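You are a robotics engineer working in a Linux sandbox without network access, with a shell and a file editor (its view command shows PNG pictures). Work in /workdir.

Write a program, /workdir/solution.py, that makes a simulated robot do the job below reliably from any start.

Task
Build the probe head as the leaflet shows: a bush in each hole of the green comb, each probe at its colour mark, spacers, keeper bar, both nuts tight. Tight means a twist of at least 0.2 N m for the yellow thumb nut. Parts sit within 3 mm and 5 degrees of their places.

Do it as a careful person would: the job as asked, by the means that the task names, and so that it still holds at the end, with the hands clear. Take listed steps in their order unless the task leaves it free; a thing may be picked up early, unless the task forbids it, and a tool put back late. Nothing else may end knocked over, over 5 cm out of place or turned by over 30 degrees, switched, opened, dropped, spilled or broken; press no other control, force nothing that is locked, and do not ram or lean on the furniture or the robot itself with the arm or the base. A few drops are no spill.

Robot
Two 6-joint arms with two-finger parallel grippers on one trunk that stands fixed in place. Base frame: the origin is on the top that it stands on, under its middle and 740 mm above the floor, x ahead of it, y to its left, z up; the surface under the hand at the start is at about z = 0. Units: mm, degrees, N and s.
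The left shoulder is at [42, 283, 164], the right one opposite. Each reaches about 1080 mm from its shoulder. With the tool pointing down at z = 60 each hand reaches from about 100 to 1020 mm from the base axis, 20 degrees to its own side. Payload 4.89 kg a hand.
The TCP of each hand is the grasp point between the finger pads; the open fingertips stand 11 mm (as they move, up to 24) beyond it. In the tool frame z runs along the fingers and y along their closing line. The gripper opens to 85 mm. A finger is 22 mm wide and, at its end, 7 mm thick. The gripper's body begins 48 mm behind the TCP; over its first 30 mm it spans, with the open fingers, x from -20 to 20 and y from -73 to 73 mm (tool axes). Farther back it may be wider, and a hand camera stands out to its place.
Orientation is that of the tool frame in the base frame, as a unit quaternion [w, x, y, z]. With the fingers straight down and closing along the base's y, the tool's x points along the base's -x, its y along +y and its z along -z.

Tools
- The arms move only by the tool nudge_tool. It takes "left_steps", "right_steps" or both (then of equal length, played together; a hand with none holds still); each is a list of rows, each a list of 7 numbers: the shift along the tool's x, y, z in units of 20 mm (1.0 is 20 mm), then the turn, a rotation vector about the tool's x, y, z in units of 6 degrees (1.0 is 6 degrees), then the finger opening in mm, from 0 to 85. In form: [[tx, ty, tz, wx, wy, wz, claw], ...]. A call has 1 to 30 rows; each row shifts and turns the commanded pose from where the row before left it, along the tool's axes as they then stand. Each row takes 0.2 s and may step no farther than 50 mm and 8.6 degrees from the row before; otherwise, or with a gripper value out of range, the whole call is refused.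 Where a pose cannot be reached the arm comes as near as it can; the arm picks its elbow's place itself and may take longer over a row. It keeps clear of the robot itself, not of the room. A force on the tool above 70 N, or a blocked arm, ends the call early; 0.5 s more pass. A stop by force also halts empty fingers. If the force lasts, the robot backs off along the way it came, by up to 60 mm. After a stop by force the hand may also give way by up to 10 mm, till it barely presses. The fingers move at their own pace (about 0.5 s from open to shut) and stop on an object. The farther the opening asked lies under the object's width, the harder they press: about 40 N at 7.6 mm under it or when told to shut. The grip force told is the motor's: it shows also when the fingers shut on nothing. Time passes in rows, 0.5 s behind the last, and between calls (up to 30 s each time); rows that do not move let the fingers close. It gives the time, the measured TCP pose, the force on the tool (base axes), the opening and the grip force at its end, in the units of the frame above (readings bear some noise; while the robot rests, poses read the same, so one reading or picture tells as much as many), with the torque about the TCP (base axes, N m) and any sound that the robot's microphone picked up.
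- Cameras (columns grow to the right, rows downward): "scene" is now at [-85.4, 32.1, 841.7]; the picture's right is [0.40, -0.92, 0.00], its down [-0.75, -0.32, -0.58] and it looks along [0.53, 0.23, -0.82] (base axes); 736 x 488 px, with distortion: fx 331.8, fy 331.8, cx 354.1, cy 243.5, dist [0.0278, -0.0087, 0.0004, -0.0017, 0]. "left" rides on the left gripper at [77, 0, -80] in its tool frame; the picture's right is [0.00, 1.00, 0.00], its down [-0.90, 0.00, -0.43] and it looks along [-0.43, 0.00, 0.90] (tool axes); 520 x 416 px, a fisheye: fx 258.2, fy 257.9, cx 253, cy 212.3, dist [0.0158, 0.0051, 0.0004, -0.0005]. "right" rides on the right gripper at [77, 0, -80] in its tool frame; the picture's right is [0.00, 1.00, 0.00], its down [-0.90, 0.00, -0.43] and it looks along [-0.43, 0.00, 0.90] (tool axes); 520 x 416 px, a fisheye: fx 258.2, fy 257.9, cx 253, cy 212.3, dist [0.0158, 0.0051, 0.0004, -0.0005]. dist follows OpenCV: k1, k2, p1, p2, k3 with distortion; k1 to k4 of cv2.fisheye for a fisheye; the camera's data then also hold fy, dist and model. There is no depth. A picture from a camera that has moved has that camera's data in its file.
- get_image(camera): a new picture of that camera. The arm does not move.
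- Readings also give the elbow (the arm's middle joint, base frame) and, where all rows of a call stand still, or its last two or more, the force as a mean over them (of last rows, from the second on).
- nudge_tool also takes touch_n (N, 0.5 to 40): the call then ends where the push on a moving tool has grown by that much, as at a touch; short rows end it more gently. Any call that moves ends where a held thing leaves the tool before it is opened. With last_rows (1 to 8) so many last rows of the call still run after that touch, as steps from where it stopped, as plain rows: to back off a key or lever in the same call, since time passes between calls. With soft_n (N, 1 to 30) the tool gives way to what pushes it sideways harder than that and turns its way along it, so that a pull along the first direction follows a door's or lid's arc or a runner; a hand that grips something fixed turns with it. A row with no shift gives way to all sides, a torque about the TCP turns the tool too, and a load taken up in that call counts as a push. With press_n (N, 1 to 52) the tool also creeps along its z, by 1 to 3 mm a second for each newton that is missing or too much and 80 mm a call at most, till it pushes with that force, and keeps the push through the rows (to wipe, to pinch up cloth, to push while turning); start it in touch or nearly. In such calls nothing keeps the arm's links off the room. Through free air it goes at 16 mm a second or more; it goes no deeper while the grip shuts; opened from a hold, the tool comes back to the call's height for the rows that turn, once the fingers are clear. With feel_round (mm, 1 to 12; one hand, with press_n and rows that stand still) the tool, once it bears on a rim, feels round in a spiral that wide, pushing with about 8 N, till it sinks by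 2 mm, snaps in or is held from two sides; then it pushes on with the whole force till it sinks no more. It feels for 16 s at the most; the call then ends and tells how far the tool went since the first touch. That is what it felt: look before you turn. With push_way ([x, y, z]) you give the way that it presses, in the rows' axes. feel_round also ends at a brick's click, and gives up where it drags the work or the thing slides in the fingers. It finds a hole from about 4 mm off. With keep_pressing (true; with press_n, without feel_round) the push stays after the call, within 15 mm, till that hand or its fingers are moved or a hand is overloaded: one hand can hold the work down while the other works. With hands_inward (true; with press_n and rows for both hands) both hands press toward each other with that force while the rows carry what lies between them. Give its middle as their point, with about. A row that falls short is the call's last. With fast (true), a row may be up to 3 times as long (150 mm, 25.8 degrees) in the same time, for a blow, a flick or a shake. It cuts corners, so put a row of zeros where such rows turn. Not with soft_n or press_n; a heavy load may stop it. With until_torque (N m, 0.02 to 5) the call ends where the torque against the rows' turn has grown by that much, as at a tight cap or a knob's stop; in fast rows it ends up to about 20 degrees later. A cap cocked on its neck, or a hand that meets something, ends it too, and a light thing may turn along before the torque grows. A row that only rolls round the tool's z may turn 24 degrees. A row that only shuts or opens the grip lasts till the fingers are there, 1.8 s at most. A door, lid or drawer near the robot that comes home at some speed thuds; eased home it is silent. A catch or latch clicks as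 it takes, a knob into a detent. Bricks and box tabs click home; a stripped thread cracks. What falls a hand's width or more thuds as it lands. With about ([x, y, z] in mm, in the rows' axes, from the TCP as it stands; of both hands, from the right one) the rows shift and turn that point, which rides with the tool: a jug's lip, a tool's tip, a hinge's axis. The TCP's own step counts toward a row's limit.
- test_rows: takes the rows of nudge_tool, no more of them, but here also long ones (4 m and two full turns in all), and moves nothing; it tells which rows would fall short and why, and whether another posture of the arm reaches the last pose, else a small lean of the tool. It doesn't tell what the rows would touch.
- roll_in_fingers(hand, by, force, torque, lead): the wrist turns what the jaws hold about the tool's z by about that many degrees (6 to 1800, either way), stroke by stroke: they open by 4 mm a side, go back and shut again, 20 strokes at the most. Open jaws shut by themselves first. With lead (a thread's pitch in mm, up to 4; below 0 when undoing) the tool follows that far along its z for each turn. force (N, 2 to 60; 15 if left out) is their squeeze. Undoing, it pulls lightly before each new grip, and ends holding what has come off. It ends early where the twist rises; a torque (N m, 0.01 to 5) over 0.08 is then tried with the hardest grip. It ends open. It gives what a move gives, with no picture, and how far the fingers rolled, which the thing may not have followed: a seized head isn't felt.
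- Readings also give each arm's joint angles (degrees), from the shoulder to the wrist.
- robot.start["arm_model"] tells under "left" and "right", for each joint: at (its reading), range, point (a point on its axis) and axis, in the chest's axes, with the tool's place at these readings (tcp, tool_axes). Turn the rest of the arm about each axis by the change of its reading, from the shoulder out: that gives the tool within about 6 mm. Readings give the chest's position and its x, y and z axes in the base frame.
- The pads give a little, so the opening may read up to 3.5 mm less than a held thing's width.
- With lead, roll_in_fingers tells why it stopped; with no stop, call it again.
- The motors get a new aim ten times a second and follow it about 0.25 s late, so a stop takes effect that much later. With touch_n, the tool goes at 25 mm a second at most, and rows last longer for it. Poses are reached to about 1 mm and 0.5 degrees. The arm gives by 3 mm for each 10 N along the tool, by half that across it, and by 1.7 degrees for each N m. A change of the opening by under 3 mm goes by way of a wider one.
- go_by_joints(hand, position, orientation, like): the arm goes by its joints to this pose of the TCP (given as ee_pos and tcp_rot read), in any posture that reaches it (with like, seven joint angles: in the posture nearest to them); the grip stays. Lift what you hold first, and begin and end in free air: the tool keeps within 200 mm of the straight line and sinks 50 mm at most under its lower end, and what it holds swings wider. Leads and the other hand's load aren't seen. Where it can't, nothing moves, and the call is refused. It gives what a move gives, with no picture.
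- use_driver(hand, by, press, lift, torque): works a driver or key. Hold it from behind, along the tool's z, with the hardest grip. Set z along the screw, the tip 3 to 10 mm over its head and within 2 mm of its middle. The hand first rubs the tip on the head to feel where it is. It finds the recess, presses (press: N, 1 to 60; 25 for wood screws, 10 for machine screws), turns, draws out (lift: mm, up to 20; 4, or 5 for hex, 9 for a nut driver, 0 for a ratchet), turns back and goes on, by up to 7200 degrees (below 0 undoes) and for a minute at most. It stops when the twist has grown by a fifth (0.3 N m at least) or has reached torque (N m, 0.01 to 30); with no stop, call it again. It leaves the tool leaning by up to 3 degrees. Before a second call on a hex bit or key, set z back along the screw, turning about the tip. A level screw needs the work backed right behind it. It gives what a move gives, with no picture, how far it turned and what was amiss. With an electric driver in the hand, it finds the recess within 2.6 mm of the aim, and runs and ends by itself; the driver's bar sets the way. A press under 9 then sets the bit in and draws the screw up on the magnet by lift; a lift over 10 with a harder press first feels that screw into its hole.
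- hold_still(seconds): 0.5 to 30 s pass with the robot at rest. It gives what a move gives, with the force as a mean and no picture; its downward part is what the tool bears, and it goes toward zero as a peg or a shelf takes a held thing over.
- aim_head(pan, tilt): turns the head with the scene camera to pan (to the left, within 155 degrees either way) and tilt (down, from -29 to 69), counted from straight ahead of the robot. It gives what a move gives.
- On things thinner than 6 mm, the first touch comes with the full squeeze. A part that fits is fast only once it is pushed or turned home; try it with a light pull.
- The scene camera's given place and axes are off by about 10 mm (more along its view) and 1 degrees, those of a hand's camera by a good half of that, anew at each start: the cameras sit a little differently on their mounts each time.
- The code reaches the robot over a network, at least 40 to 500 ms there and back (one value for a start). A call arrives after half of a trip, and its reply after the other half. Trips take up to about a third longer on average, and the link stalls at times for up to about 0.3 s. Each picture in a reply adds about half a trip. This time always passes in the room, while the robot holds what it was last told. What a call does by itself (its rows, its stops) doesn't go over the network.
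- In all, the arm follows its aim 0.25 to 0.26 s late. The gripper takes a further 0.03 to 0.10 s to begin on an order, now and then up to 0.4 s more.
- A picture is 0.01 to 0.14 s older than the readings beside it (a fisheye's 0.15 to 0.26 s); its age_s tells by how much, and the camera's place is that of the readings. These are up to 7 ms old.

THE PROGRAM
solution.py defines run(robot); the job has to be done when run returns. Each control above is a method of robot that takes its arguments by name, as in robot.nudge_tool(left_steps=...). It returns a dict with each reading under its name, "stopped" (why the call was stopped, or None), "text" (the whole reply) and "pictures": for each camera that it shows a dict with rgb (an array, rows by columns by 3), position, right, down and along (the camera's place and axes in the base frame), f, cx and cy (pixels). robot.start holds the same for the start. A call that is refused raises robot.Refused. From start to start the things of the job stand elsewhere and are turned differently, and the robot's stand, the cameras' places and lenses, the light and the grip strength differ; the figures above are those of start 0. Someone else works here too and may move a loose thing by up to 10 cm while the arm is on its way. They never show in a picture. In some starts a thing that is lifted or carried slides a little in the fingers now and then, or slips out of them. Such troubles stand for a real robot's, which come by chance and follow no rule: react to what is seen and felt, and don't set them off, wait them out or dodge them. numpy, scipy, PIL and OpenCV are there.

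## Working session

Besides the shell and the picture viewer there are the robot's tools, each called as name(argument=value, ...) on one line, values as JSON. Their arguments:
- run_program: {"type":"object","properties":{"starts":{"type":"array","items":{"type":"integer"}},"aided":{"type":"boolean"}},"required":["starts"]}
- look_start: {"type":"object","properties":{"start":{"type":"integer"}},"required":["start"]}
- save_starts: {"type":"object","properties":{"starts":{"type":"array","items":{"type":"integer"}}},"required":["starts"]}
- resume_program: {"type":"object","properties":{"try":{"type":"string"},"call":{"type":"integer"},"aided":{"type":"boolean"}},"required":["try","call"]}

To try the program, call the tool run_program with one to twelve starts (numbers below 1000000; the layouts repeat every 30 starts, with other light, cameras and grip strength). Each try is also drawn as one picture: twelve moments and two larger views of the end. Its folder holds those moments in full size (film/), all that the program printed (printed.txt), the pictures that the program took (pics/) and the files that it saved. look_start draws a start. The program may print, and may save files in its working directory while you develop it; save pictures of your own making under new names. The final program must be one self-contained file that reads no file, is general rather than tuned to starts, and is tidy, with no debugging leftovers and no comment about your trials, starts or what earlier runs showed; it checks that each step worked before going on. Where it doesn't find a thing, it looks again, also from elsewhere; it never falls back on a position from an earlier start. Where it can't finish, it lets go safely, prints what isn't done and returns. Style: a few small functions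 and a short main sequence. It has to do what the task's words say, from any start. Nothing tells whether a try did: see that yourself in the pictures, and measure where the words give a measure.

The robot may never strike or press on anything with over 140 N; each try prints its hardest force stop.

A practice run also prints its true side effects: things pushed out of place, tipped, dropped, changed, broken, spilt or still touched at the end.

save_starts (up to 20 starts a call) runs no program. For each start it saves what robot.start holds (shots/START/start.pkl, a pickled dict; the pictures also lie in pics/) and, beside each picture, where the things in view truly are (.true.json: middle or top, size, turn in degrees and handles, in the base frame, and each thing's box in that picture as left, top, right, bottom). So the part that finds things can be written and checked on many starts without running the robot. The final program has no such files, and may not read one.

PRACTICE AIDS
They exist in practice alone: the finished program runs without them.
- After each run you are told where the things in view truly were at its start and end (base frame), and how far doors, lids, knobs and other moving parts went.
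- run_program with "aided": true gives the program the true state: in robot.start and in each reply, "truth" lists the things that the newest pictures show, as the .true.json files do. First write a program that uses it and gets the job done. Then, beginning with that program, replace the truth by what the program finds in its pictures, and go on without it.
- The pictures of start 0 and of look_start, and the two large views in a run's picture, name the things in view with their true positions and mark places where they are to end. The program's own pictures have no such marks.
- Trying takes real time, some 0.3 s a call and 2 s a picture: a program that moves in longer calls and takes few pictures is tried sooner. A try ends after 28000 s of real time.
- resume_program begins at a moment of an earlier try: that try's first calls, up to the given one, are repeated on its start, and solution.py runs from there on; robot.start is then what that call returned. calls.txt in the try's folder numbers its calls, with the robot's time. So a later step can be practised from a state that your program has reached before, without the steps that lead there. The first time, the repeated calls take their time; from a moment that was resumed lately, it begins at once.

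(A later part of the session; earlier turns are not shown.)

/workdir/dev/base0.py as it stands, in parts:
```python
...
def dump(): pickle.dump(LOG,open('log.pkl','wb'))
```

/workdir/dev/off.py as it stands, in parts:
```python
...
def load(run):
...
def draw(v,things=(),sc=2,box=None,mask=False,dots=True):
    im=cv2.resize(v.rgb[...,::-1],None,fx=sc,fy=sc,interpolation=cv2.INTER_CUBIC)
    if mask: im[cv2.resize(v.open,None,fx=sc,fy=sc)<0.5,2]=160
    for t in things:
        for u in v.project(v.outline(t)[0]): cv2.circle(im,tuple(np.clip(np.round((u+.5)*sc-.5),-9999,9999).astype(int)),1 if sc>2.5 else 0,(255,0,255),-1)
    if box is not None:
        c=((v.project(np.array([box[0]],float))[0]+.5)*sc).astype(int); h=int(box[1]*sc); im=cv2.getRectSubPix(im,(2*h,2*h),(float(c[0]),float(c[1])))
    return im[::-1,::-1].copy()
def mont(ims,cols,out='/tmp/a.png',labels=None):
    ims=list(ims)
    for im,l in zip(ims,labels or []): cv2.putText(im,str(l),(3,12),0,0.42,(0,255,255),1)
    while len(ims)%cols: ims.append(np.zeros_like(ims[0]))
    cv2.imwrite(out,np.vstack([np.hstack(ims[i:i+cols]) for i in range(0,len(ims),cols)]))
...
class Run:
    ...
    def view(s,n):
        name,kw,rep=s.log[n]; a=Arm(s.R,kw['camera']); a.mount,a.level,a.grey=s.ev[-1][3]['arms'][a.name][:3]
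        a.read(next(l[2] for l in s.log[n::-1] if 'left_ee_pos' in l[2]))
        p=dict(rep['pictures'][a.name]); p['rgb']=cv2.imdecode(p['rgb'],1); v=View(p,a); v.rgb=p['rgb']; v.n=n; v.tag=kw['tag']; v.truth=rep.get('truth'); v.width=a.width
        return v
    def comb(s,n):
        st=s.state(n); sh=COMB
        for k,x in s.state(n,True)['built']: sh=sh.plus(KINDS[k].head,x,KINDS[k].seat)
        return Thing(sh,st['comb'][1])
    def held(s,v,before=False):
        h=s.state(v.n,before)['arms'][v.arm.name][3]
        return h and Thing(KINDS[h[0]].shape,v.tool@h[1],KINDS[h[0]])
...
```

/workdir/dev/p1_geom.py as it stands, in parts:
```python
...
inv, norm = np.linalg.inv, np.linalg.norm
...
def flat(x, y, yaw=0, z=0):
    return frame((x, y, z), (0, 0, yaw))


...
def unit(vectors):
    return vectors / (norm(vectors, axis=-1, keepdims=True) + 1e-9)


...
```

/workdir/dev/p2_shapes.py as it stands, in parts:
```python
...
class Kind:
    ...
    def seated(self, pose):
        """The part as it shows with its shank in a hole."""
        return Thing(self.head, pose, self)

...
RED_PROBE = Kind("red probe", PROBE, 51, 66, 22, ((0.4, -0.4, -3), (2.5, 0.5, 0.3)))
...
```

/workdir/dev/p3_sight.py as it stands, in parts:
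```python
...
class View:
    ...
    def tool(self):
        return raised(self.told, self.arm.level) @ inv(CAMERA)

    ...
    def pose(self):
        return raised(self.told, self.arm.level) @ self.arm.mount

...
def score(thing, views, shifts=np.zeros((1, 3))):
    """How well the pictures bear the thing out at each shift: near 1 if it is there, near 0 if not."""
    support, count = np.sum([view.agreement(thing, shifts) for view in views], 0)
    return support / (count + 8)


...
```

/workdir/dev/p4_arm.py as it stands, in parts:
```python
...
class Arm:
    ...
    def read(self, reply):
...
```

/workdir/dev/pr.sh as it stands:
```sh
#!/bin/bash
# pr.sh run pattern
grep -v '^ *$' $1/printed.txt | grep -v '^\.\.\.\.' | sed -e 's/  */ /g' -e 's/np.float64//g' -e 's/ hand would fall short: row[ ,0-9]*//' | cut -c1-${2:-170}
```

```bash
cd /workdir; for s in 0 1 5 6 7 10 12 15 16 19; do echo "=== $s"; dev/pr.sh runs/011_start$s 120 | grep -e "Trying again" -e "Not done" | uniq -c | head -12; done; ls runs/011_start10; cat runs/011_start10/*.txt | tail -5 | cut -c1-300
```

```text
=== 0
=== 1
      2 Trying again: the left hand cannot get at the bush.
      1 Trying again: the bush is not where it was seen.
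      1 Trying again: the left hand cannot get at the bush.
      1 Trying again: the bush is not where it was seen.
      1 Trying again: the left hand cannot get at the bush.
      3 Trying again: the bush is not where it was seen.
      1 Trying again: the left hand cannot get at the bush.
      2 Trying again: the bush is not where it was seen.
      1 Trying again: the left hand cannot get at the bush.
      3 Trying again: the bush is not where it was seen.
      1 Not done: the bush could not be fitted.
=== 5
      1 Trying again: the bush slipped out of the fingers.
      3 Trying again: no bush is in sight.
      2 Trying again: the bush is not where it was seen.
      2 Trying again: no bush is in sight.
      1 Trying again: the bush is not where it was seen.
      8 Trying again: no bush is in sight.
      1 Not done: the bush could not be fitted.
=== 6
      2 Trying again: the bush did not go in.
      1 Trying again: there is no way to put the bush down.
      1 Trying again: the left hand cannot get at the bush.
      2 Trying again: the bush did not go in.
      1 Trying again: the fingers met something beside the bush.
      5 Trying again: the bush did not go in.
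      1 Not done: the bush could not be fitted.
=== 7
      1 Trying again: the red probe slipped out of the fingers.
=== 10
     16 Trying again: no black probe is in sight.
      1 Not done: the black probe could not be fitted.
=== 12
     16 Trying again: no red probe is in sight.
      1 Not done: the red probe could not be fitted.
=== 15
     16 Trying again: no red probe is in sight.
      1 Not done: the red probe could not be fitted.
=== 16
      1 Trying again: the spacer slipped out of the fingers.
=== 19
      2 Trying again: the left hand cannot get at the bush.
      3 Trying again: the bush is not where it was seen.
      1 Trying again: the right hand cannot get at the bush.
      1 Trying again: the left hand was stopped on its way.
      8 Trying again: the bush is not where it was seen.
      1 Trying again: the left hand cannot get at the bush.
      1 Not done: the bush could not be fitted.
calls.txt
events.pkl
film
film.png
log.pkl
pics
printed.txt
solution.py
#1715 2817s survey  (24 cpu)
Trying again: no black probe is in sight.
Not done: the black probe could not be fitted.
#1718 2850s cpu 839
............................................................................................................................................................................................................................................................................................................
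```

```bash
cd /workdir; dev/pr.sh runs/011_start12 190 | awk '/^#269/,/^#326/' | head -40;  dev/pr.sh runs/011_start15 190 | awk '/^#252/,/^#311/' | head -30; dev/pr.sh runs/011_start10 190 | grep -v look_ | grep -B12 "#362"
```

```text
#269 360s inspect -1.7 
#269 360s add =========== red probe -18
#270 360s pick ('right', 'red probe [ 367.9 -225.8 10.2] t0 s0.39', '[ 367.9 -225.8 80.2] yaw 11 p 0.0')
#273 365s look_closely d [ 0.3 -0. -0.2] s0.42 
#275 368s look_closely d [ 0.4 0.2 -0. ] s0.41 
#278 372s pick ('held [-0.5 0. 69.7] r [ 0. -0.3 0. ] s0.00', 16.5) 
#282 376s look_at_held held [-0.5 -0. 69.7] r [-0. -0.3 -0. ] s0.31 
#284 378s look_at_held held [-0.5 -0. 69.7] r [-0. -0.3 -0. ] s0.26 
#285 380s aim ('[293. 154.1 139.3] yaw -7 p -0.2', '[275.8 156. -0. ] t0 s0.61') 
#297 400s inspect None 
#298 400s pick ('right', 'red probe [ 367.9 -105.9 10.1] t0 s0.37', '[ 367.9 -105.9 80.1] yaw 29 p 0.0')
#301 404s look_closely d [ 0.4 0.3 -0.2] s0.45 
#303 406s look_closely d [0.1 0.1 0.1] s0.44 
#306 411s pick ('held [ 0.1 -0. 69.4] r [0. 0.1 0. ] s0.00', 17.1) 
 #309 414s ['insert'] nudge z 160.7 [ 0. -1.4 19.4] 
#310 414s look_at_held held [ 0.1 -0. 70.6] r [-0. 0.1 0. ] s0.15 
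 #311 416s ['aim'] nudge z 137.9 [ 0.7 0.4 14.3] 
#312 416s look_at_held held [ 0.1 -0.1 74.8] r [-0. 0.1 -0. ] s0.06 
#314 418s look_at_held held [ 0.1 -0.3 74.8] r [ 0. 0.1 -0. ] s0.13 
#316 420s look_at_held held [ 0.1 -0.3 74.8] r [ 0. 0.1 -0. ] s0.06 
#317 421s aim ('[294.4 153.9 144.7] yaw -7 p -0.1', '[275.6 156. -0. ] t0 s0.55') 
 #318 423s ['insert'] nudge z 138.2 [-0.3 -0.6 -0.1] stopped in row 7 (right hand): TOUCH
 #319 424s ['insert'] nudge z 138.2 [1.1 1.1 0.9] stopped in row 3 (right hand): TOUCH
#326 433s inspect 1.4 
#252 350s inspect -1.4 
#252 350s add =========== red probe -18
#253 350s pick ('right', 'red probe [369. 44.7 10.4] t0 s0.41', '[369. 44.7 80.4] yaw 40 p 0.0')
#256 355s look_closely d [ 0.1 0.7 -0.2] s0.45 
#258 358s look_closely d [0. 0.1 0.2] s0.44 
#261 363s pick ('held [-0.8 -0. 69.1] r [ 0. -0.1 0. ] s0.00', 16.9) 
#265 366s look_at_held held [-0.8 0.2 70. ] r [-0. -0.1 -0. ] s0.35 
#267 368s look_at_held held [-0.8 0.2 70.5] r [-0. -0.1 -0. ] s0.33 
#268 370s aim ('[322.8 279.5 139.7] yaw 60 p -0.1', '[314.7 265.1 0. ] t0 s0.55') 
#280 389s inspect None 
#281 389s pick ('right', 'red probe [368.7 -75.2 10.5] t0 s0.40', '[368.7 -75.2 80.5] yaw 29 p 0.0')
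#284 394s look_closely d [ 0.5 0.6 -0.2] s0.43 
#286 396s look_closely d [ 0.2 0.2 -0.1] s0.44 
#289 401s pick ('held [-0.1 -0. 69.9] r [ 0. -0.1 0. ] s0.00', 16.6) 
 #292 405s ['insert'] nudge z 160.4 [-0.1 0.9 18.3] 
#293 405s look_at_held held [-0.1 0.4 70.1] r [-0. -0.1 -0. ] s0.09 
#297 409s look_at_held held [-0.1 0.4 70.1] r [-0. -0.1 -0. ] s0.11 
#299 411s look_at_held held [-0.1 0.2 71.6] r [-0. -0.1 -0. ] s0.15 
#301 412s look_at_held held [-0.1 0.2 71.6] r [-0. -0.1 -0. ] s0.14 
#301 412s aim ('[324.1 280.6 141.6] yaw 60 p -0.3', '[314.7 264.9 0. ] t0 s0.53') 
 #302 414s ['insert'] nudge z 140.2 [-0.7 0.2 1.3] stopped in row 4 (right hand): TOUCH
 #303 424s ['insert'] nudge z 118.8 [-0.7 0.3 1. ] the right tool went since the first touch: [0.9, -2.3, -21.1] | stopped in row 5 (right hand): it sank and bears again, or is held from two
 #304 426s ['insert'] nudge z 118.7 [ 0.5 -1. 1.1] stopped in row 3 (right hand): TOUCH
#311 434s inspect 2.0 
#313 426s aim ('[201.1 123.7 140.6] yaw 32 p 0.6', '[246.8 151.9 0. ] t0 s0.60') 
 #315 431s ['insert'] nudge z 92.3 [ 0.2 0.2 -0.9] stopped in row 11 (right hand): TOUCH
#318 434s inspect -1.0 
#318 434s add =========== black probe -54
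#319 434s pick ('right', 'black probe [ 427.8 -164.8 10.2] t0 s0.42', '[ 427.8 -164.8 80.2] yaw 12 p 0.0')
#327 445s pick ('held [ 0.6 0. 69.4] r [0. 0.3 0. ] s0.00', 16.6) 
#334 453s aim ('[292.4 180.6 139.1] yaw 32 p 0.3', '[246.7 151.8 0. ] t0 s0.69') 
#346 472s inspect None 
#347 472s pick ('right', 'black probe [ 428. -224.9 10.6] t0 s0.41', '[ 428. -224.9 80.6] yaw 12 p 0.0')
#355 484s pick ('held [-0.7 0. 69.8] r [ 0. -0.3 0. ] s0.00', 16.5) 
 #358 488s ['insert'] nudge z 159.0 [ 1.3 -0.9 18.9] 
 #361 490s ['aim'] nudge z 150.4 [ 1.3 -0.6 17.5] 
 #362 491s ['aim'] nudge z 138.4 [ 1.4 -1. 14.3] 
```

```bash
cd /workdir; cat > /tmp/e1.py <<'E'
exec(open('/workdir/dev/off.py').read())
ims=[];lab=[]
for run,a,b in (('011_start12',279,326),('011_start15',262,311)):
    r=Run(run)
    for n in [n for n in r.pics if a<=n<=b]:
        v=r.view(n)
        if 'pick' in v.tag: continue
        c=r.comb(n); p=(c.pose@(-18,0,75,1))[:3]
        ims.append(draw(v,[],2,(p,65))); lab.append('%d %s'%(n,v.tag.split('/')[-1]))
mont(ims,6,labels=lab)
E
OMP_NUM_THREADS=1 python /tmp/e1.py
```

```text
(no output)
```

View /tmp/a.png

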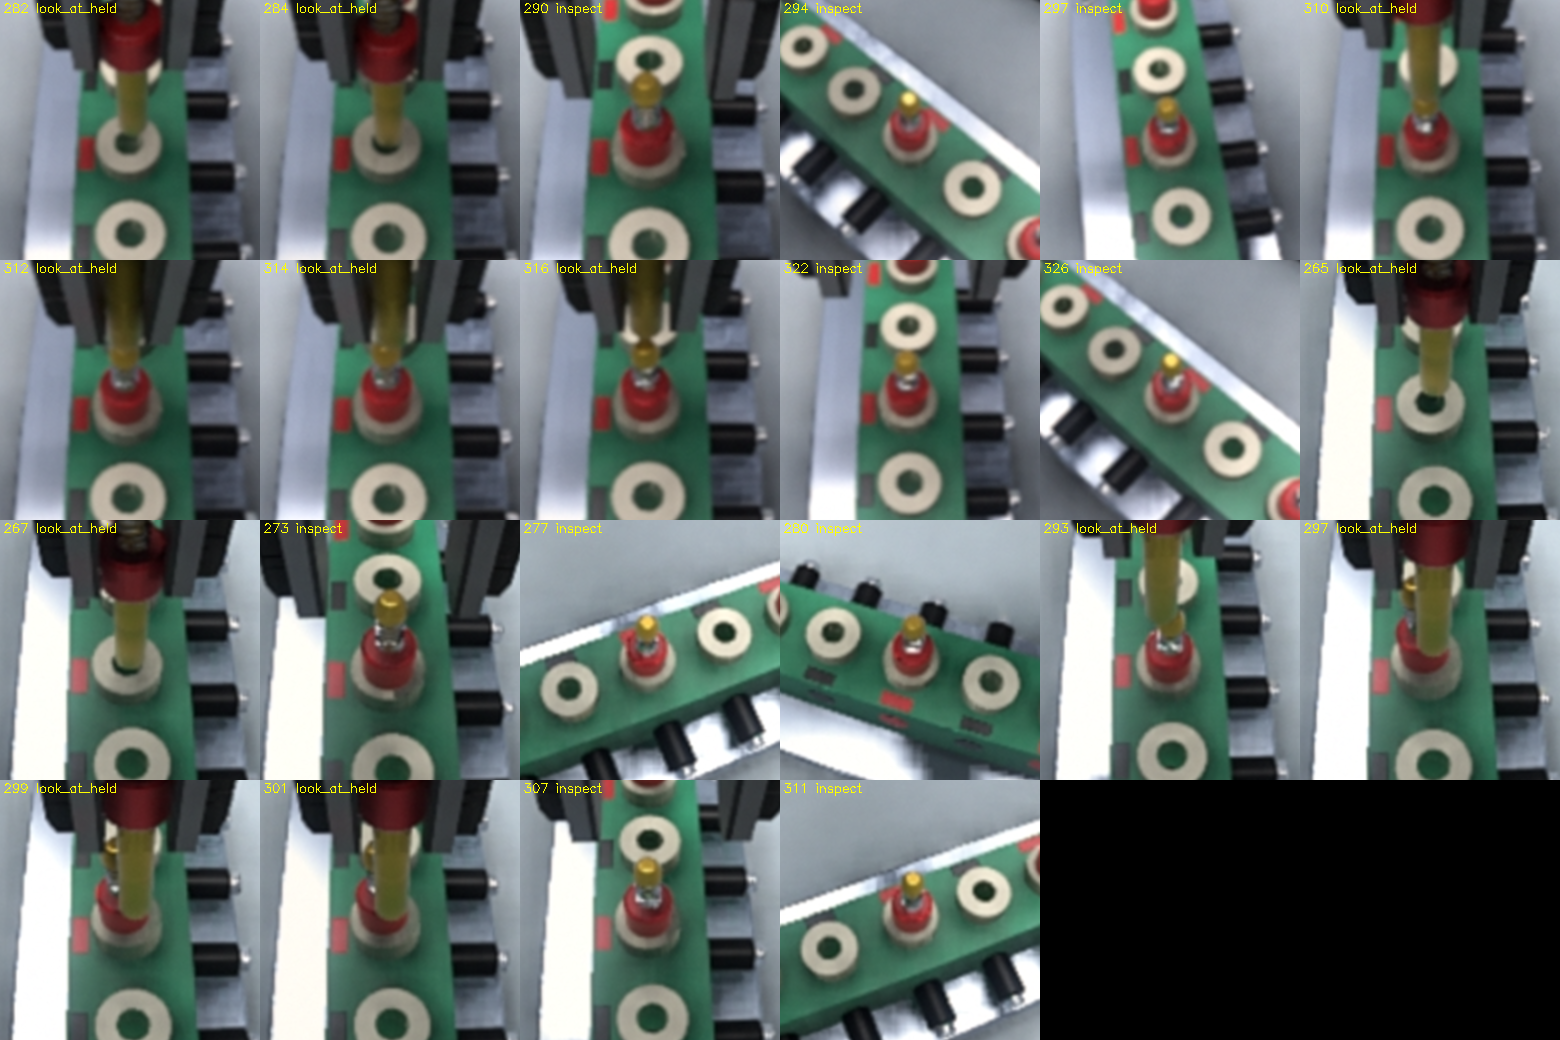

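```bash
cd /workdir; cat > /tmp/e1.py <<'E'
exec(open('/workdir/dev/off.py').read())
ims=[];lab=[]
for run,ns in (('011_start12',(290,294,297,282)),('011_start15',(273,277,280,265))):
    r=Run(run)
    for n in ns:
        v=r.view(n); c=r.comb(n); p=(c.pose@(-18,0,85,1))[:3]
        part=RED_PROBE.seated(c.pose@flat(-18,0,0,22))
        if 'held' in v.tag: part=r.held(v); p=(part.pose@(0,0,45,1))[:3]
        print(n,score(part,[v],np.outer(np.arange(-4,4.1,1),(0,0,1))))
        ims.append(draw(v,[part],5,(p,39))); lab.append('%d %s'%(n,v.tag.split('/')[-1]))
        ims.append(draw(v,[],5,(p,39))); lab.append('')
mont(ims,4,labels=lab)
E
OMP_NUM_THREADS=1 python /tmp/e1.py; python - <<'E'
import json,glob
for f in glob.glob('/workdir/shots/0/pics/*.true.json')[:1]:
    d=json.load(open(f)); 
    for t in (d if isinstance(d,list) else d.get('things',d)): print(t)
E
```

```text
290 [0.16 0.18 0.21 0.23 0.23 0.19 0.13 0.07 0.03]
294 [0.15 0.13 0.14 0.16 0.19 0.24 0.27 0.3  0.32]
297 [0.31 0.34 0.34 0.33 0.3  0.26 0.23 0.21 0.18]
282 [0.1  0.15 0.21 0.27 0.31 0.31 0.26 0.2  0.15]
273 [0.17 0.23 0.26 0.27 0.25 0.2  0.13 0.09 0.07]
277 [0.15 0.17 0.18 0.19 0.18 0.17 0.14 0.11 0.09]
280 [0.21 0.23 0.23 0.23 0.2  0.17 0.13 0.1  0.09]
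265 [0.1  0.14 0.23 0.32 0.35 0.28 0.21 0.15 0.15]
{'name': 'green probe comb', 'centre': [255.0, 216.0, 49.0], 'size': [296.0, 100.0, 98.0], 'yaw': -49.0, 'tilt': 0, 'foot_top_z': [0.0, 98.0], 'box': [290, 273, 404, 333]}
{'name': 'insulating bush', 'centre': [368.0, 575.0, 29.0], 'size': [24.0, 24.0, 38.0], 'yaw': -90.0, 'tilt': 0, 'foot_top_z': [10.0, 48.0]}
{'name': 'red contact probe', 'centre': [368.0, -5.0, 50.0], 'size': [17.0, 17.0, 80.0], 'yaw': -90.0, 'tilt': 0, 'foot_top_z': [10.0, 90.0], 'box': [436, 282, 443, 293]}
{'name': 'insulating bush', 'centre': [368.0, 515.0, 29.0], 'size': [24.0, 24.0, 38.0], 'yaw': -90.0, 'tilt': 0, 'foot_top_z': [10.0, 48.0]}
{'name': 'black contact probe', 'centre': [428.0, -5.0, 50.0], 'size': [17.0, 17.0, 80.0], 'yaw': -90.0, 'tilt': 0, 'foot_top_z': [10.0, 90.0], 'box': [442, 264, 449, 275]}
{'name': 'insulating bush', 'centre': [395.0, 391.0, 19.0], 'size': [24.0, 24.0, 38.0], 'yaw': -128.0, 'tilt': 0, 'foot_top_z': [0.0, 38.0], 'box': [309, 236, 317, 248]}
{'name': 'red contact probe', 'centre': [368.0, -65.0, 50.0], 'size': [17.0, 17.0, 80.0], 'yaw': -90.0, 'tilt': 0, 'foot_top_z': [10.0, 90.0], 'box': [458, 291, 467, 301]}
{'name': 'insulating bush', 'centre': [487.0, 615.0, 19.0], 'size': [24.0, 24.0, 38.0], 'yaw': -148.0, 'tilt': 0, 'foot_top_z': [0.0, 38.0]}
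{'name': 'black contact probe', 'centre': [428.0, -65.0, 50.0], 'size': [17.0, 17.0, 80.0], 'yaw': -90.0, 'tilt': 0, 'foot_top_z': [10.0, 90.0], 'box': [463, 272, 472, 282]}
{'name': 'insulating bush', 'centre': [428.0, 515.0, 29.0], 'size': [24.0, 24.0, 38.0], 'yaw': -90.0, 'tilt': 0, 'foot_top_z': [10.0, 48.0]}
{'name': 'red contact probe', 'centre': [368.0, -125.0, 50.0], 'size': [17.0, 17.0, 80.0], 'yaw': -90.0, 'tilt': 0, 'foot_top_z': [10.0, 90.0], 'box': [482, 299, 491, 309]}
{'name': 'insulating bush', 'centre': [468.0, 396.0, 19.0], 'size': [24.0, 24.0, 38.0], 'yaw': -79.0, 'tilt': 0, 'foot_top_z': [0.0, 38.0], 'box': [319, 219, 326, 231]}
{'name': 'black contact probe', 'centre': [428.0, -125.0, 50.0], 'size': [17.0, 17.0, 80.0], 'yaw': -90.0, 'tilt': 0, 'foot_top_z': [10.0, 90.0], 'box': [486, 280, 495, 290]}
{'name': 'keeper bar', 'centre': [298.0, 555.0, 22.0], 'size': [284.0, 30.0, 8.0], 'yaw': -90.0, 'tilt': 0, 'foot_top_z': [18.0, 26.0], 'box': [270, 252, 295, 269]}
{'name': 'steel spacer', 'centre': [331.0, 16.0, 20.0], 'size': [18.0, 18.0, 24.0], 'yaw': -5.0, 'tilt': 0, 'foot_top_z': [8.0, 32.0], 'box': [422, 299, 429, 309]}
{'name': 'steel spacer', 'centre': [236.0, -33.0, 12.0], 'size': [18.0, 18.0, 24.0], 'yaw': 174.0, 'tilt': 0, 'foot_top_z': [0.0, 24.0], 'box': [429, 340, 438, 350]}
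```

View /tmp/a.png

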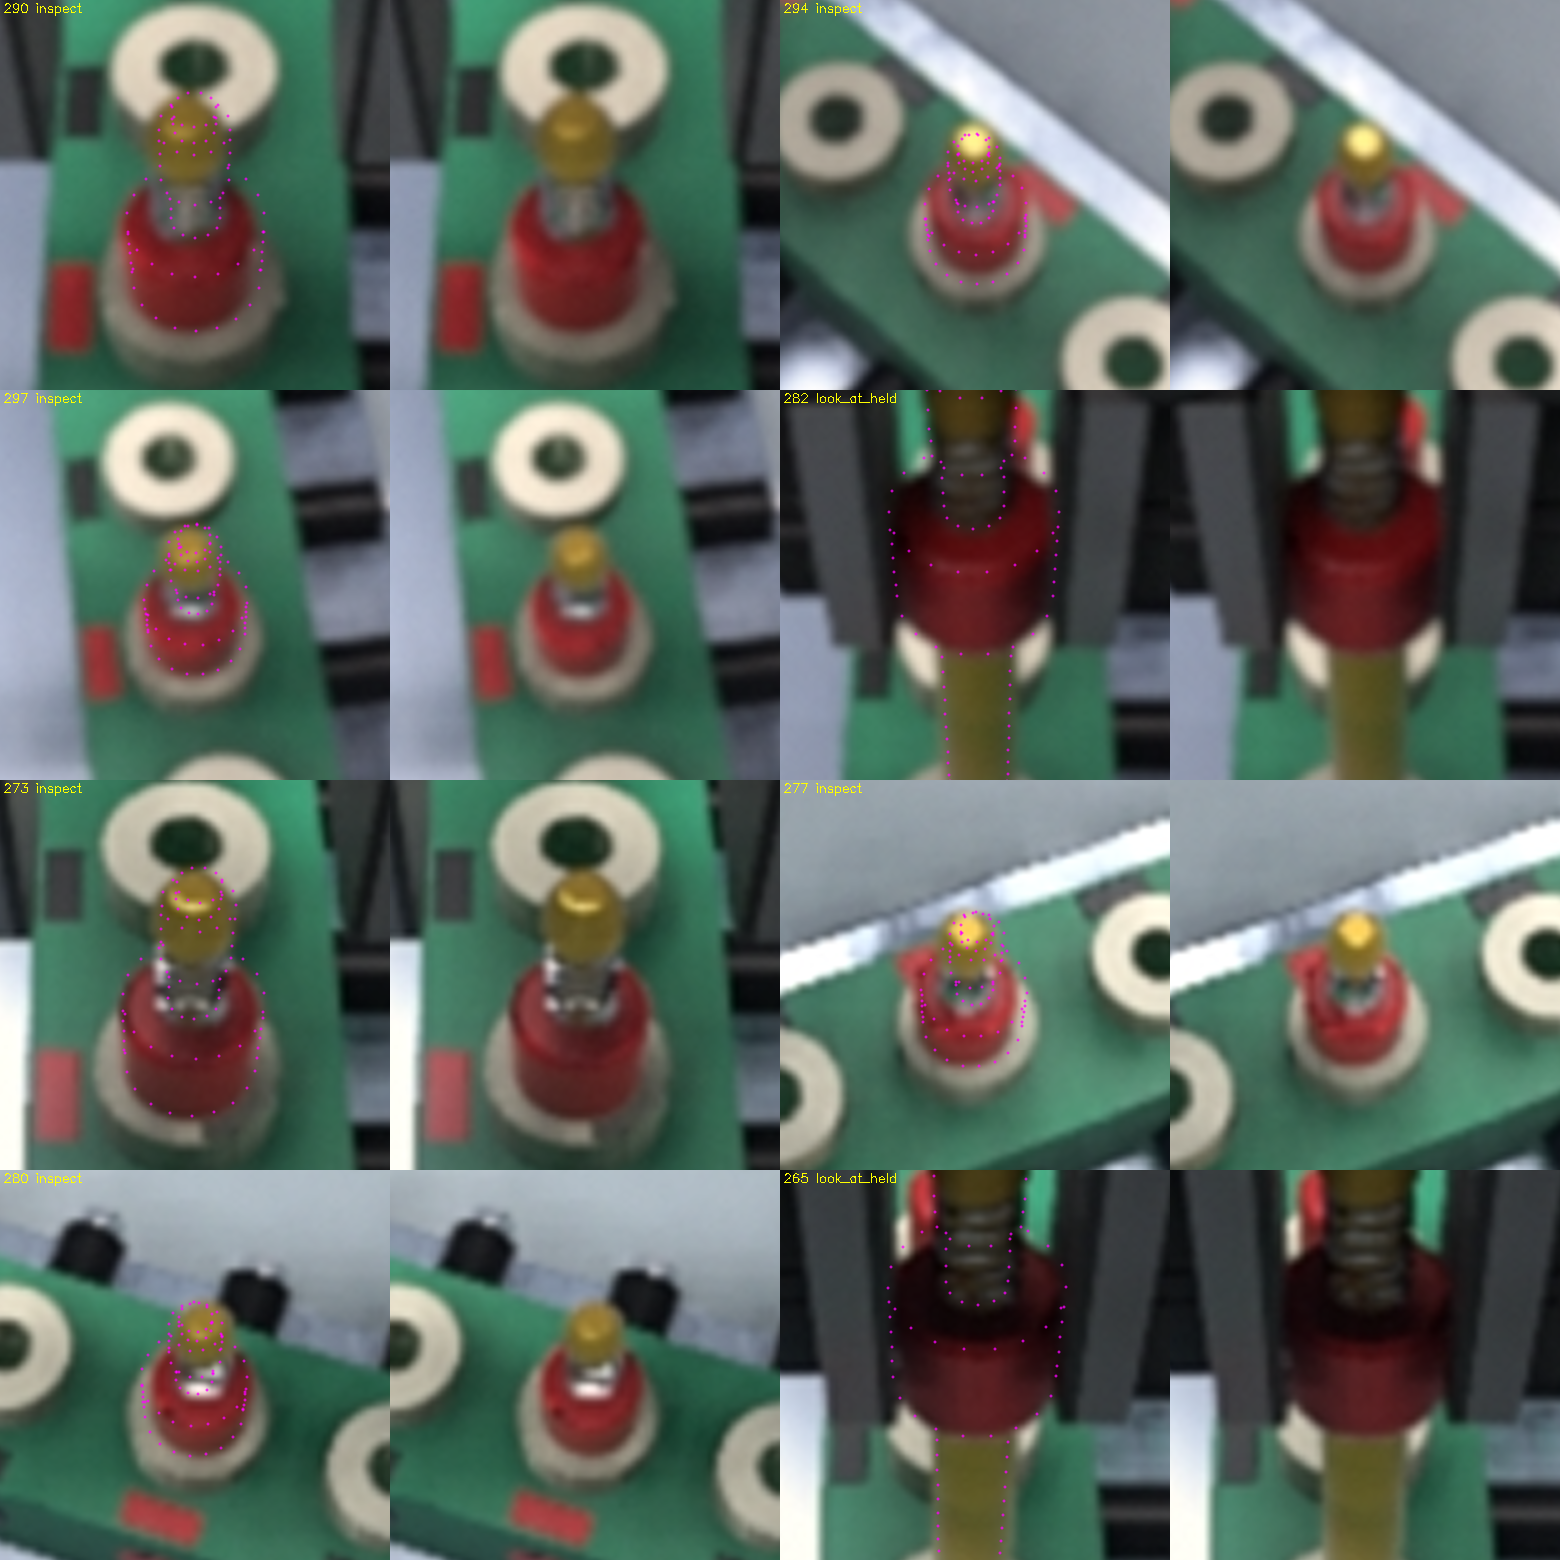

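```bash
cd /workdir; cat > /tmp/g1.py <<'E'
exec(open('/workdir/dev/off.py').read())
# collect probe instances: seated (inspect), racked (pick), held
inst=[]
for s in (0,7,16,10,12,15):
    r=Run(f'011_start{s}')
    # walk events
    step=0; steps=r.ev[-1][3]['steps']
    for (n0,name,io,st),nxt in zip(r.ev,r.ev[1:]):
        pass
    ins=[(a[0],next(b[0] for b in r.ev[i:] if b[1]==a[1] and b[2]=='out'),a[1],a[3]) for i,a in enumerate(r.ev) if a[2]=='in' and a[1] in('inspect','aim')]
    for a,b,name,st in ins:
        if len(st['built'])>=len(steps): continue
        k,x=steps[len(st['built'])]
        if 'probe' not in k or a>340 and s in(10,12,15): continue
        ns=[n for n in r.pics if a<n<=b]
        if not ns: continue
        vs=[r.view(n) for n in ns]
        if name=='inspect': inst.append(('seated',s,k,vs,r.comb(b).pose@flat(x,0,0,22)))
        else:
            h=r.held(vs[-1])
            if h: inst.append(('held',s,k,vs[-1:],h.pose))
for i in inst:
    for v in i[3]: v.arm.robot=None; v.truth=None
pickle.dump([(a,b,c,[dict(v.__dict__,arm=(v.arm.mount,v.arm.level,v.arm.grey),fingers=None) for v in vs],p) for a,b,c,vs,p in inst],open('/tmp/probes.pkl','wb'))
print(len(inst),[ (i[0][0],i[1],len(i[3])) for i in inst])
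E
OMP_NUM_THREADS=1 python /tmp/g1.py; cat > /tmp/e1.py <<'E'
exec(open('/workdir/dev/off.py').read())
ims=[];lab=[]
for run in ('011_start10','011_start12','011_start15'):
    r=Run(run)
    tr=[t for l in r.log[-600:] for t in (l[2].get('truth') or []) if 'contact' in t['name'] and t['tilt']>45][-1]; print(tr)
    c=np.array(tr['centre'],float); got=[]
    for n in r.pics[-90:]:
        rep=r.log[n][2]; p=list(rep['pictures'].values())[0]; d=unit(c-p['position'])
        got.append((-(d@p['along'])+norm(c-p['position'])/1000,n))
    for _,n in sorted(got)[:4]:
        v=r.view(n); ims.append(draw(v,[],3,(c,60))); lab.append(n)
mont(ims,4,labels=lab)
E
OMP_NUM_THREADS=1 python /tmp/e1.py
```

```text
59 [('h', 0, 1), ('s', 0, 1), ('h', 0, 1), ('s', 0, 1), ('h', 0, 1), ('s', 0, 2), ('h', 0, 1), ('s', 0, 2), ('h', 0, 1), ('s', 0, 2), ('h', 0, 1), ('s', 0, 1), ('s', 7, 2), ('h', 7, 1), ('s', 7, 1), ('h', 7, 1), ('s', 7, 1), ('h', 7, 1), ('s', 7, 1), ('h', 7, 1), ('s', 7, 1), ('h', 7, 1), ('s', 7, 1), ('h', 7, 1), ('s', 7, 1), ('h', 16, 1), ('s', 16, 1), ('h', 16, 1), ('s', 16, 1), ('h', 16, 1), ('s', 16, 1), ('h', 16, 1), ('s', 16, 1), ('h', 16, 1), ('s', 16, 1), ('h', 16, 1), ('s', 16, 1), ('h', 10, 1), ('s', 10, 1), ('h', 10, 1), ('s', 10, 1), ('h', 10, 1), ('s', 10, 1), ('h', 10, 1), ('s', 10, 3), ('h', 12, 1), ('s', 12, 1), ('h', 12, 1), ('s', 12, 3), ('h', 12, 1), ('s', 12, 2), ('s', 12, 3), ('h', 15, 1), ('s', 15, 1), ('h', 15, 1), ('s', 15, 3), ('h', 15, 1), ('s', 15, 2), ('s', 15, 3)]
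{'name': 'black contact probe', 'centre': [345.0, -45.0, 8.0], 'size': [17.0, 17.0, 80.0], 'yaw': 92.0, 'tilt': 85, 'foot_top_z': [-6.0, 22.0]}
{'name': 'red contact probe', 'centre': [361.0, 297.0, 8.0], 'size': [17.0, 17.0, 80.0], 'yaw': -96.0, 'tilt': 85, 'foot_top_z': [-6.0, 22.0]}
{'name': 'red contact probe', 'centre': [480.0, 188.0, 8.0], 'size': [17.0, 17.0, 80.0], 'yaw': -9.0, 'tilt': 85, 'foot_top_z': [-7.0, 23.0]}
```

View /tmp/a.png

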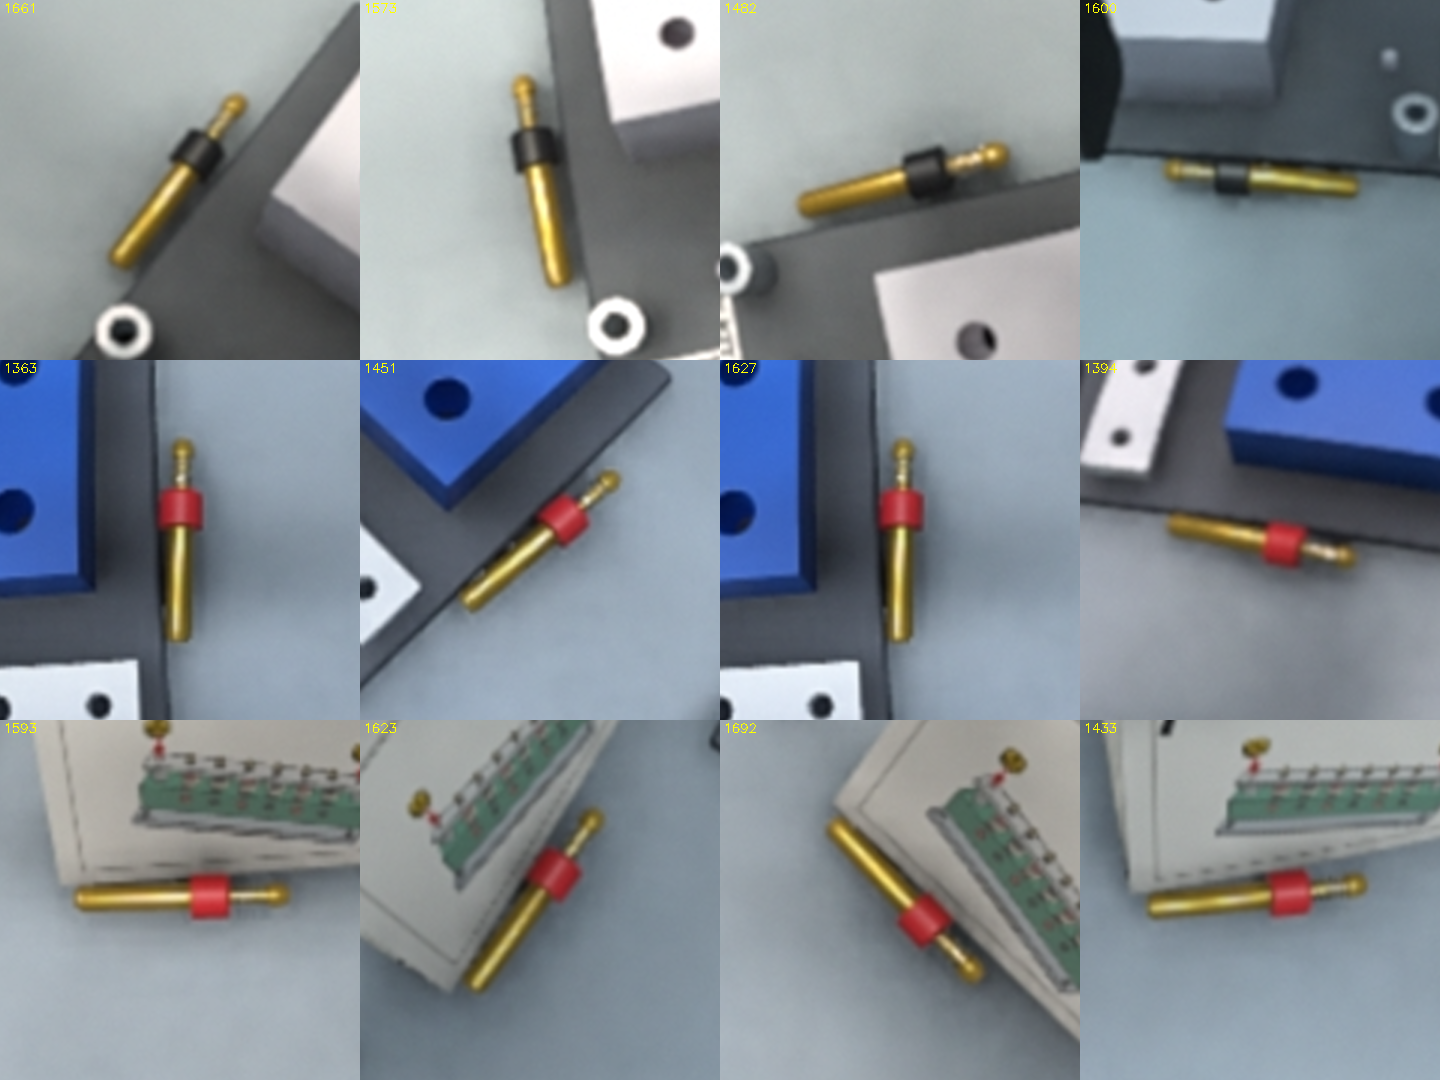

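```bash
cd /workdir; for s in 5 7 16; do echo "=== $s"; dev/pr.sh runs/011_start$s 170 | grep -v -e "test \[" | grep -B5 -A12 -m1 "slipped"; done
```

```text
=== 5
#110 164s pick ('left', 'bush [368.8 574.2 10.5] t0 s0.70', '[368.8 574.2 64.5] yaw 50 p 0.0')
#113 169s look_closely d [0.3 0.5 0.2] s0.81 
#116 174s look_closely d [-0.2 -0.1 0.3] s0.89 
#119 178s pick ('held [-0.7 -0. 54.3] r [ 0. -0.2 0. ] s0.00', 24.1) 
 #122 184s ['insert'] nudge z 184.1 [-1.1 0.5 0.1] heard: thud | stopped in row 19 (left hand): the held thing left the tool; the commanded pose is now the measured one
Trying again: the bush slipped out of the fingers.
#130 197s inspect None 
#161 233s survey bu54(476,407) buT4_54(462,567) (13 cpu)
#162 233s pick ('left', 'bush [476.1 407.1 0.3] t0 s0.55', '[476.1 407.1 54.3] yaw 31 p 0.0')
#165 250s look_closely d [ 0.2 -0.2 0.1] s0.73 
#168 254s look_closely d [ 0. -0.1 -0. ] s0.76 
#171 259s pick ('held [-1.3 -0. 53.7] r [ 0. -0.3 0. ] s0.00', 23.0) 
#175 266s look_at_held held [-1.3 -0. 54.4] r [-0. -0.3 -0. ] s0.62 
#177 268s look_at_held held [-1.3 -0. 54.4] r [-0. -0.3 -0. ] s0.66 
#178 270s aim ('[325.8 201.6 114.4] yaw -102 p 0.2', '[330.1 217.9 0. ] t0 s0.64') 
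#183 278s inspect 0.4 
#183 278s add =========== bush 54
#187 286s look_closely d [-0.7 0.3 0.8] s0.87 
=== 7
#216 305s survey nu79(243,-329) nuT5_78(150,-248) sp61(168,-164) sp54(263,-145) re42(368,-224) bl42(428,-165) re42(368,-165) bl39(428,-225) re38(368,-105) bl37(428,-105) 
#217 305s pick ('right', 'red probe [ 368.4 -225. 10.5] t0 s0.43', '[ 368.4 -225. 80.5] yaw 10 p 0.0')
#220 316s look_closely d [ 0.6 -0. -0. ] s0.44 
#222 319s look_closely d [-0.1 -0. 0. ] s0.44 
 #224 323s ['pick'] nudge z 133.2 [-0.1 -0.2 0. ] stopped in row 7 (right hand): the held thing left the tool; the commanded pose is now the measured one
Trying again: the red probe slipped out of the fingers.
#232 336s inspect None 
#274 377s survey re41(368,-105) re40(368,-165) re39(369,-224) (13 cpu)
#275 377s pick ('right', 'red probe [ 368.9 -105.1 10. ] t0 s0.41', '[ 368.9 -105.1 80. ] yaw 29 p 0.0')
#278 393s look_closely d [ 0.2 0.1 -0.1] s0.44 
#280 396s look_closely d [-0.1 0.4 0.1] s0.45 
#283 400s pick ('held [-0.5 -0. 68.9] r [ 0. -0.4 0. ] s0.00', 16.8) 
#287 404s look_at_held held [-0.5 0. 68.7] r [ 0. -0.4 0. ] s0.31 
#289 406s look_at_held held [-0.5 -0.1 68.8] r [ 0. -0.4 0. ] s0.32 
#291 408s look_at_held held [-0.5 -0.1 69. ] r [ 0. -0.4 0. ] s0.32 
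#292 409s aim ('[196.6 79.2 139. ] yaw -3 p -0.7', '[287.2 75.3 0. ] t0 s0.51') 
#297 417s inspect -2.4 
#297 417s add =========== red probe -18
=== 16
#390 569s pick ('right', 'spacer [296.4 73.1 8.7] t0 s0.62', '[296.4 73.1 42.7] yaw 53 p 0.0')
#393 574s look_closely d [ 0.4 0.2 -0.2] s0.70 
#395 577s look_closely d [0. 0. 0.1] s0.71 
#398 581s pick ('held [-0.4 0. 33.5] r [ 0. -0.1 0. ] s0.00', 16.2) 
 #401 584s ['insert'] nudge z 184.4 [ 0. -0.2 -0.9] stopped in row 8 (right hand): the held thing left the tool; the commanded pose is now the measured one
Trying again: the spacer slipped out of the fingers.
#409 596s inspect None 
#459 641s survey sp57(297,72) sp53(169,24) (11 cpu)
#460 641s pick ('right', 'spacer [169.7 24.2 0.9] t0 s0.54', '[169.7 24.2 34.9] yaw 62 p 0.0')
#463 654s look_closely d [ 0.1 0.3 -0.1] s0.69 
#466 658s look_closely d [-0.2 0.3 0. ] s0.71 
#469 662s pick ('held [-0.8 -0. 33.7] r [0. 0. 0.] s0.00', 17.3) 
#473 667s look_at_held held [-0.8 -0.2 34.7] r [ 0. 0. -0.] s0.54 
#475 669s look_at_held held [-0.8 -0.2 34.7] r [ 0. 0. -0.] s0.56 
#476 670s aim ('[446.1 191.1 135.8] yaw -1 p -0.2', '[318.6 193.9 0. ] t0 s0.63') 
#481 678s inspect 0.7 
#481 678s add =========== spacer 128
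#482 678s pick ('right', 'spacer [297.4 72.3 8.5] t0 s0.57', '[297.4 72.3 42.5] yaw 44 p 0.0')
```

```bash
cd /workdir; echo "=== 6"; dev/pr.sh runs/011_start6 200 | grep -v -e "test \[" -e look_closely | head -75
```

```text
=== 6
#21 30s overview ('left', '[134.6 130.3 0. ] t0 s0.73', -9, '[ 308.9 -164.1 0. ] t0 s0.66') (13 cpu)
#38 53s survey sp49(92,-94) buT2_34(268,356) spT8_30(198,362) (12 cpu)
#39 53s carry_comb ('[134.7 130.4 64. ] yaw -9 p 0.0', '[224.7 130.4 64. ] yaw -9 p 0.0')
 #44 73s ['carry_comb'] nudge z 61.7 [-1.9 5.3 3.9] 
 #45 75s ['carry_comb'] nudge z 79.3 [ 0. 0.3 -21.6] 
 #46 78s ['carry_comb'] nudge z 79.2 [ -0.1 0.6 -22.1] 
 #47 80s ['carry_comb'] nudge z 65.8 [ 1.2 0.2 -21.8] 
 #48 81s ['carry_comb'] nudge z 63.2 [ 0. -0.2 -21.7] 
 #49 83s ['carry_comb'] nudge z 62.0 [ -0.5 -0.5 -14.1] 
#53 88s carry_comb ('[222.3 129.9 -0. ] t0 s0.68', -9) 
#53 88s add =========== bush -90
#72 106s survey ke83(197,454) bu75(267,354) bu72(267,414) bu69(267,474) bu63(386,324) bu61(373,510) bu55(367,371) (6 cpu)
#73 106s pick ('left', 'bush [267.8 354.1 10.2] t0 s0.76', '[270.8 354.4 65.8] yaw 6 p -10.0')
#82 123s pick ('held [-6.8 -0. 54.4] r [ 0. -10. 0.] s0.00', 24.2) 
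#86 127s look_at_held held [-6.7 -0. 53.9] r [ -0. -10. -0.] s0.53 
#88 128s look_at_held held [-6.6 -0. 53.7] r [ -0. -10. -0.] s0.51 
#89 130s aim ('[137.1 143.1 114.3] yaw -9 p -10.0', '[222.9 129.9 -0. ] t0 s0.63') 
 #90 131s ['insert'] nudge z 109.6 [-0.3 0. -1.3] stopped in row 5 (left hand): TOUCH
 #91 140s ['insert'] nudge z 83.2 [-0.9 0.6 2.1] the left tool went since the first touch: [-1.1, -0.6, -0.1] | stopped in row 5 (left hand): it sank and bears again, or is held from two sides; the co
 #92 141s ['insert'] nudge z 83.1 [ 0.3 -0.8 1.1] stopped in row 2 (left hand): TOUCH
#95 144s inspect -0.2 
#95 144s add =========== bush -54
#96 144s pick ('left', 'bush [267.9 414.1 10.4] t0 s0.72', '[270.6 415.2 65.9] yaw 21 p -10.0')
#104 155s pick ('held [-5.8 -0. 56. ] r [ 0. -9.8 0. ] s0.00', 22.6) 
#108 159s look_at_held held [-6.4 -0.3 59.4] r [-0. -9.8 -0. ] s0.11 
#110 160s look_at_held held [-8.1 -0.4 69.3] r [-0. -9.8 -0. ] s0.23 
#112 162s look_at_held held [-8.3 -0.2 70.6] r [-0. -9.8 -0. ] s0.21 
#113 163s aim ('[172.9 138.6 131.1] yaw -9 p -9.9', '[222.5 129.3 -0. ] t0 s0.59') 
 #115 167s ['insert'] nudge z 109.7 [0.2 0.1 0.2] stopped in row 5 (left hand): TOUCH
#125 179s inspect None 
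#126 179s pick ('left', 'bush [267.9 474. 10.4] t0 s0.69', '[270.3 475.8 66. ] yaw 36 p -10.0')
#135 193s pick ('held [-5.9 -0. 55.2] r [ 0. -9.9 0. ] s0.00', 23.4) 
#139 198s look_at_held held [-5.8 -0.1 54.5] r [ 0. -9.9 0. ] s0.48 
 #140 199s ['aim'] nudge z 127.9 [-0.6 -0.7 -0.7] stopped in row 2 (left hand): TOUCH
#141 199s look_at_held held [-5.8 -0.1 54.3] r [ 0. -9.9 0. ] s0.47 
 #142 200s ['aim'] nudge z 127.7 [ 0.1 0.9 -0.3] stopped in row 2 (left hand): TOUCH
#143 200s look_at_held held [-5.8 -0.1 54.2] r [ 0. -9.9 0. ] s0.50 
 #144 201s ['aim'] nudge z 126.9 [ 0.4 0.2 -0.1] stopped in row 2 (left hand): TOUCH
#145 201s look_at_held held [-5.8 -0.1 54.1] r [ 0. -9.9 0. ] s0.48 
 #146 203s ['aim'] nudge z 126.6 [0.7 0. 0.6] stopped in row 2 (left hand): TOUCH
#146 203s aim ('[173.8 136.3 127.3] yaw -9 p -9.7', '[222.6 129.4 -0. ] t0 s0.60') 
 #147 204s ['insert'] nudge z 126.4 [ 0.6 -0.1 -0.2] stopped in row 2 (left hand): TOUCH
 #148 211s ['insert'] nudge z 111.7 [-0.3 -0.5 1.3] the left tool went since the first touch: [3.9, -2.6, -14.4] | stopped in row 5 (left hand): it sank and bears again, or is held from two sides; the
Trying again: the bush did not go in.
#153 214s look_at_held held [-5.7 0.2 53.8] r [ 0. -9.9 0. ] s0.26 
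 #154 216s ['aim'] nudge z 115.4 [0.2 0.7 0.1] stopped in row 4 (left hand): TOUCH
#155 216s look_at_held held [-5.7 0.3 53.8] r [ 0. -9.9 0. ] s0.30 
 #156 217s ['aim'] nudge z 115.3 [ 0.3 -0.3 0.4] stopped in row 2 (left hand): TOUCH
#157 217s look_at_held held [-5.7 0.4 53.8] r [ 0. -9.9 0. ] s0.30 
 #158 219s ['aim'] nudge z 115.2 [ 1. -0.1 0.4] stopped in row 2 (left hand): TOUCH
#159 219s look_at_held held [-5.7 0.5 53.9] r [ 0. -9.9 0. ] s0.30 
 #160 220s ['aim'] nudge z 115.3 [0.2 0. 0.8] stopped in row 2 (left hand): TOUCH
#160 220s aim ('[174.1 137.5 116. ] yaw -9 p -9.8', '[222.8 129.3 -0. ] t0 s0.67') 
 #161 222s ['insert'] nudge z 114.6 [1. 0.1 1. ] stopped in row 4 (left hand): TOUCH
 #162 239s ['insert'] nudge z 109.8 [ 2.2 -2.3 5.6] the left tool went since the first touch: [1.6, -2.7, -4.4]
Trying again: the bush did not go in.
#163 240s put_down [268. 474.4 10.5]
Trying again: there is no way to put the bush down.
#167 242s look_at_held held [-6.1 0.4 56.2] r [ 0. -9.9 0. ] s0.27 
#169 244s look_at_held held [-6.1 0.4 56. ] r [ 0. -9.9 0. ] s0.28 
#170 245s aim ('[172.4 138.1 116.2] yaw -9 p -9.8', '[222.7 129.5 -0. ] t0 s0.68') 
 #171 247s ['insert'] nudge z 110.0 [ 0.5 -0.3 0.1] stopped in row 6 (left hand): TOUCH
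 #172 264s ['insert'] nudge z 108.5 [-3.2 -1.2 6.9] the left tool went since the first touch: [0.3, 2.4, -1.3]
 #173 265s ['insert'] nudge z 108.6 [-0.8 -0.3 0.6] stopped in row 2 (left hand): TOUCH
#183 277s inspect None 
#216 308s survey buT80_62(156,151) bu61(373,511) bu61(386,324) bu51(367,371) buT82_44(142,29) (17 cpu)
Trying again: the left hand cannot get at the bush.
#227 340s inspect None 
#260 372s survey bu63(386,324) buT80_62(156,151) bu50(367,371) bu47(373,511) buT82_44(142,29) (21 cpu)
#261 372s pick ('left', 'bush [386.9 324.2 0.1] t0 s0.64', '[386.9 324.2 54.1] yaw 5 p 0.0')
#268 402s pick ('held [-0.6 0. 53.9] r [0. 0. 0.] s0.00', 23.8) 
#272 406s look_at_held held [-0.6 -0. 53.9] r [-0. 0. 0.] s0.42 
 #273 407s ['aim'] nudge z 124.5 [ 0.4 -0.4 -0.3] stopped in row 2 (left hand): TOUCH
#274 407s look_at_held held [-0.6 0.2 53.7] r [0. 0. 0.] s0.43 
 #275 409s ['aim'] nudge z 124.1 [ 0.5 0.6 -1.1] stopped in row 2 (left hand): TOUCH
```

```bash
cd /workdir; cat > /tmp/e1.py <<'E'
exec(open('/workdir/dev/off.py').read())
ims=[];lab=[]
r=Run('011_start6')
for n in [n for n in r.pics if 84<=n<=126][:12]:
    v=r.view(n); h=r.held(v); p=(v.tool@(0,0,40,1))[:3]
    ims.append(draw(v,[h] if h else [],2,(p,95))); lab.append('%d %s w%.1f'%(n,v.tag.split('/')[-1],v.width))
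mont(ims,4,labels=lab)
for n in range(100,117):
    l=r.log[n]
    if l[0]=='nudge_tool': print(n,l[2]['left_ee_pos'],l[2]['left_grip_width'],l[2]['left_gripper_force'],l[2]['left_force'])
E
OMP_NUM_THREADS=1 python /tmp/e1.py
```

```text
100 [271.4, 414.9, 66.3] 36.8 0.0 [-0.7, -0.7, 0.6]
102 [271.3, 415.8, 66.3] 36.8 0.0 [-0.2, -0.4, 0.6]
103 [270.9, 416.9, 66.3] 22.6 32.0 [-0.2, -0.4, 0.3]
104 [270.8, 416.9, 103.7] 22.6 31.9 [0.5, -0.1, 0.3]
107 [171.8, 136.1, 125.6] 22.1 31.9 [-0.8, 0.1, -0.3]
109 [174.0, 137.8, 120.4] 22.1 32.2 [-0.1, -0.7, -0.7]
111 [173.0, 138.6, 129.4] 22.1 31.5 [-0.4, -1.4, -0.2]
113 [172.9, 138.6, 130.4] 22.1 32.0 [-0.1, -0.5, -0.8]
114 [173.1, 138.5, 119.2] 22.1 31.9 [0.0, 1.0, -0.4]
115 [172.9, 138.7, 109.7] 22.1 31.6 [0.2, 0.1, 0.2]
116 [172.9, 138.7, 109.7] 35.1 0.0 [1.1, -0.2, -1.0]
```

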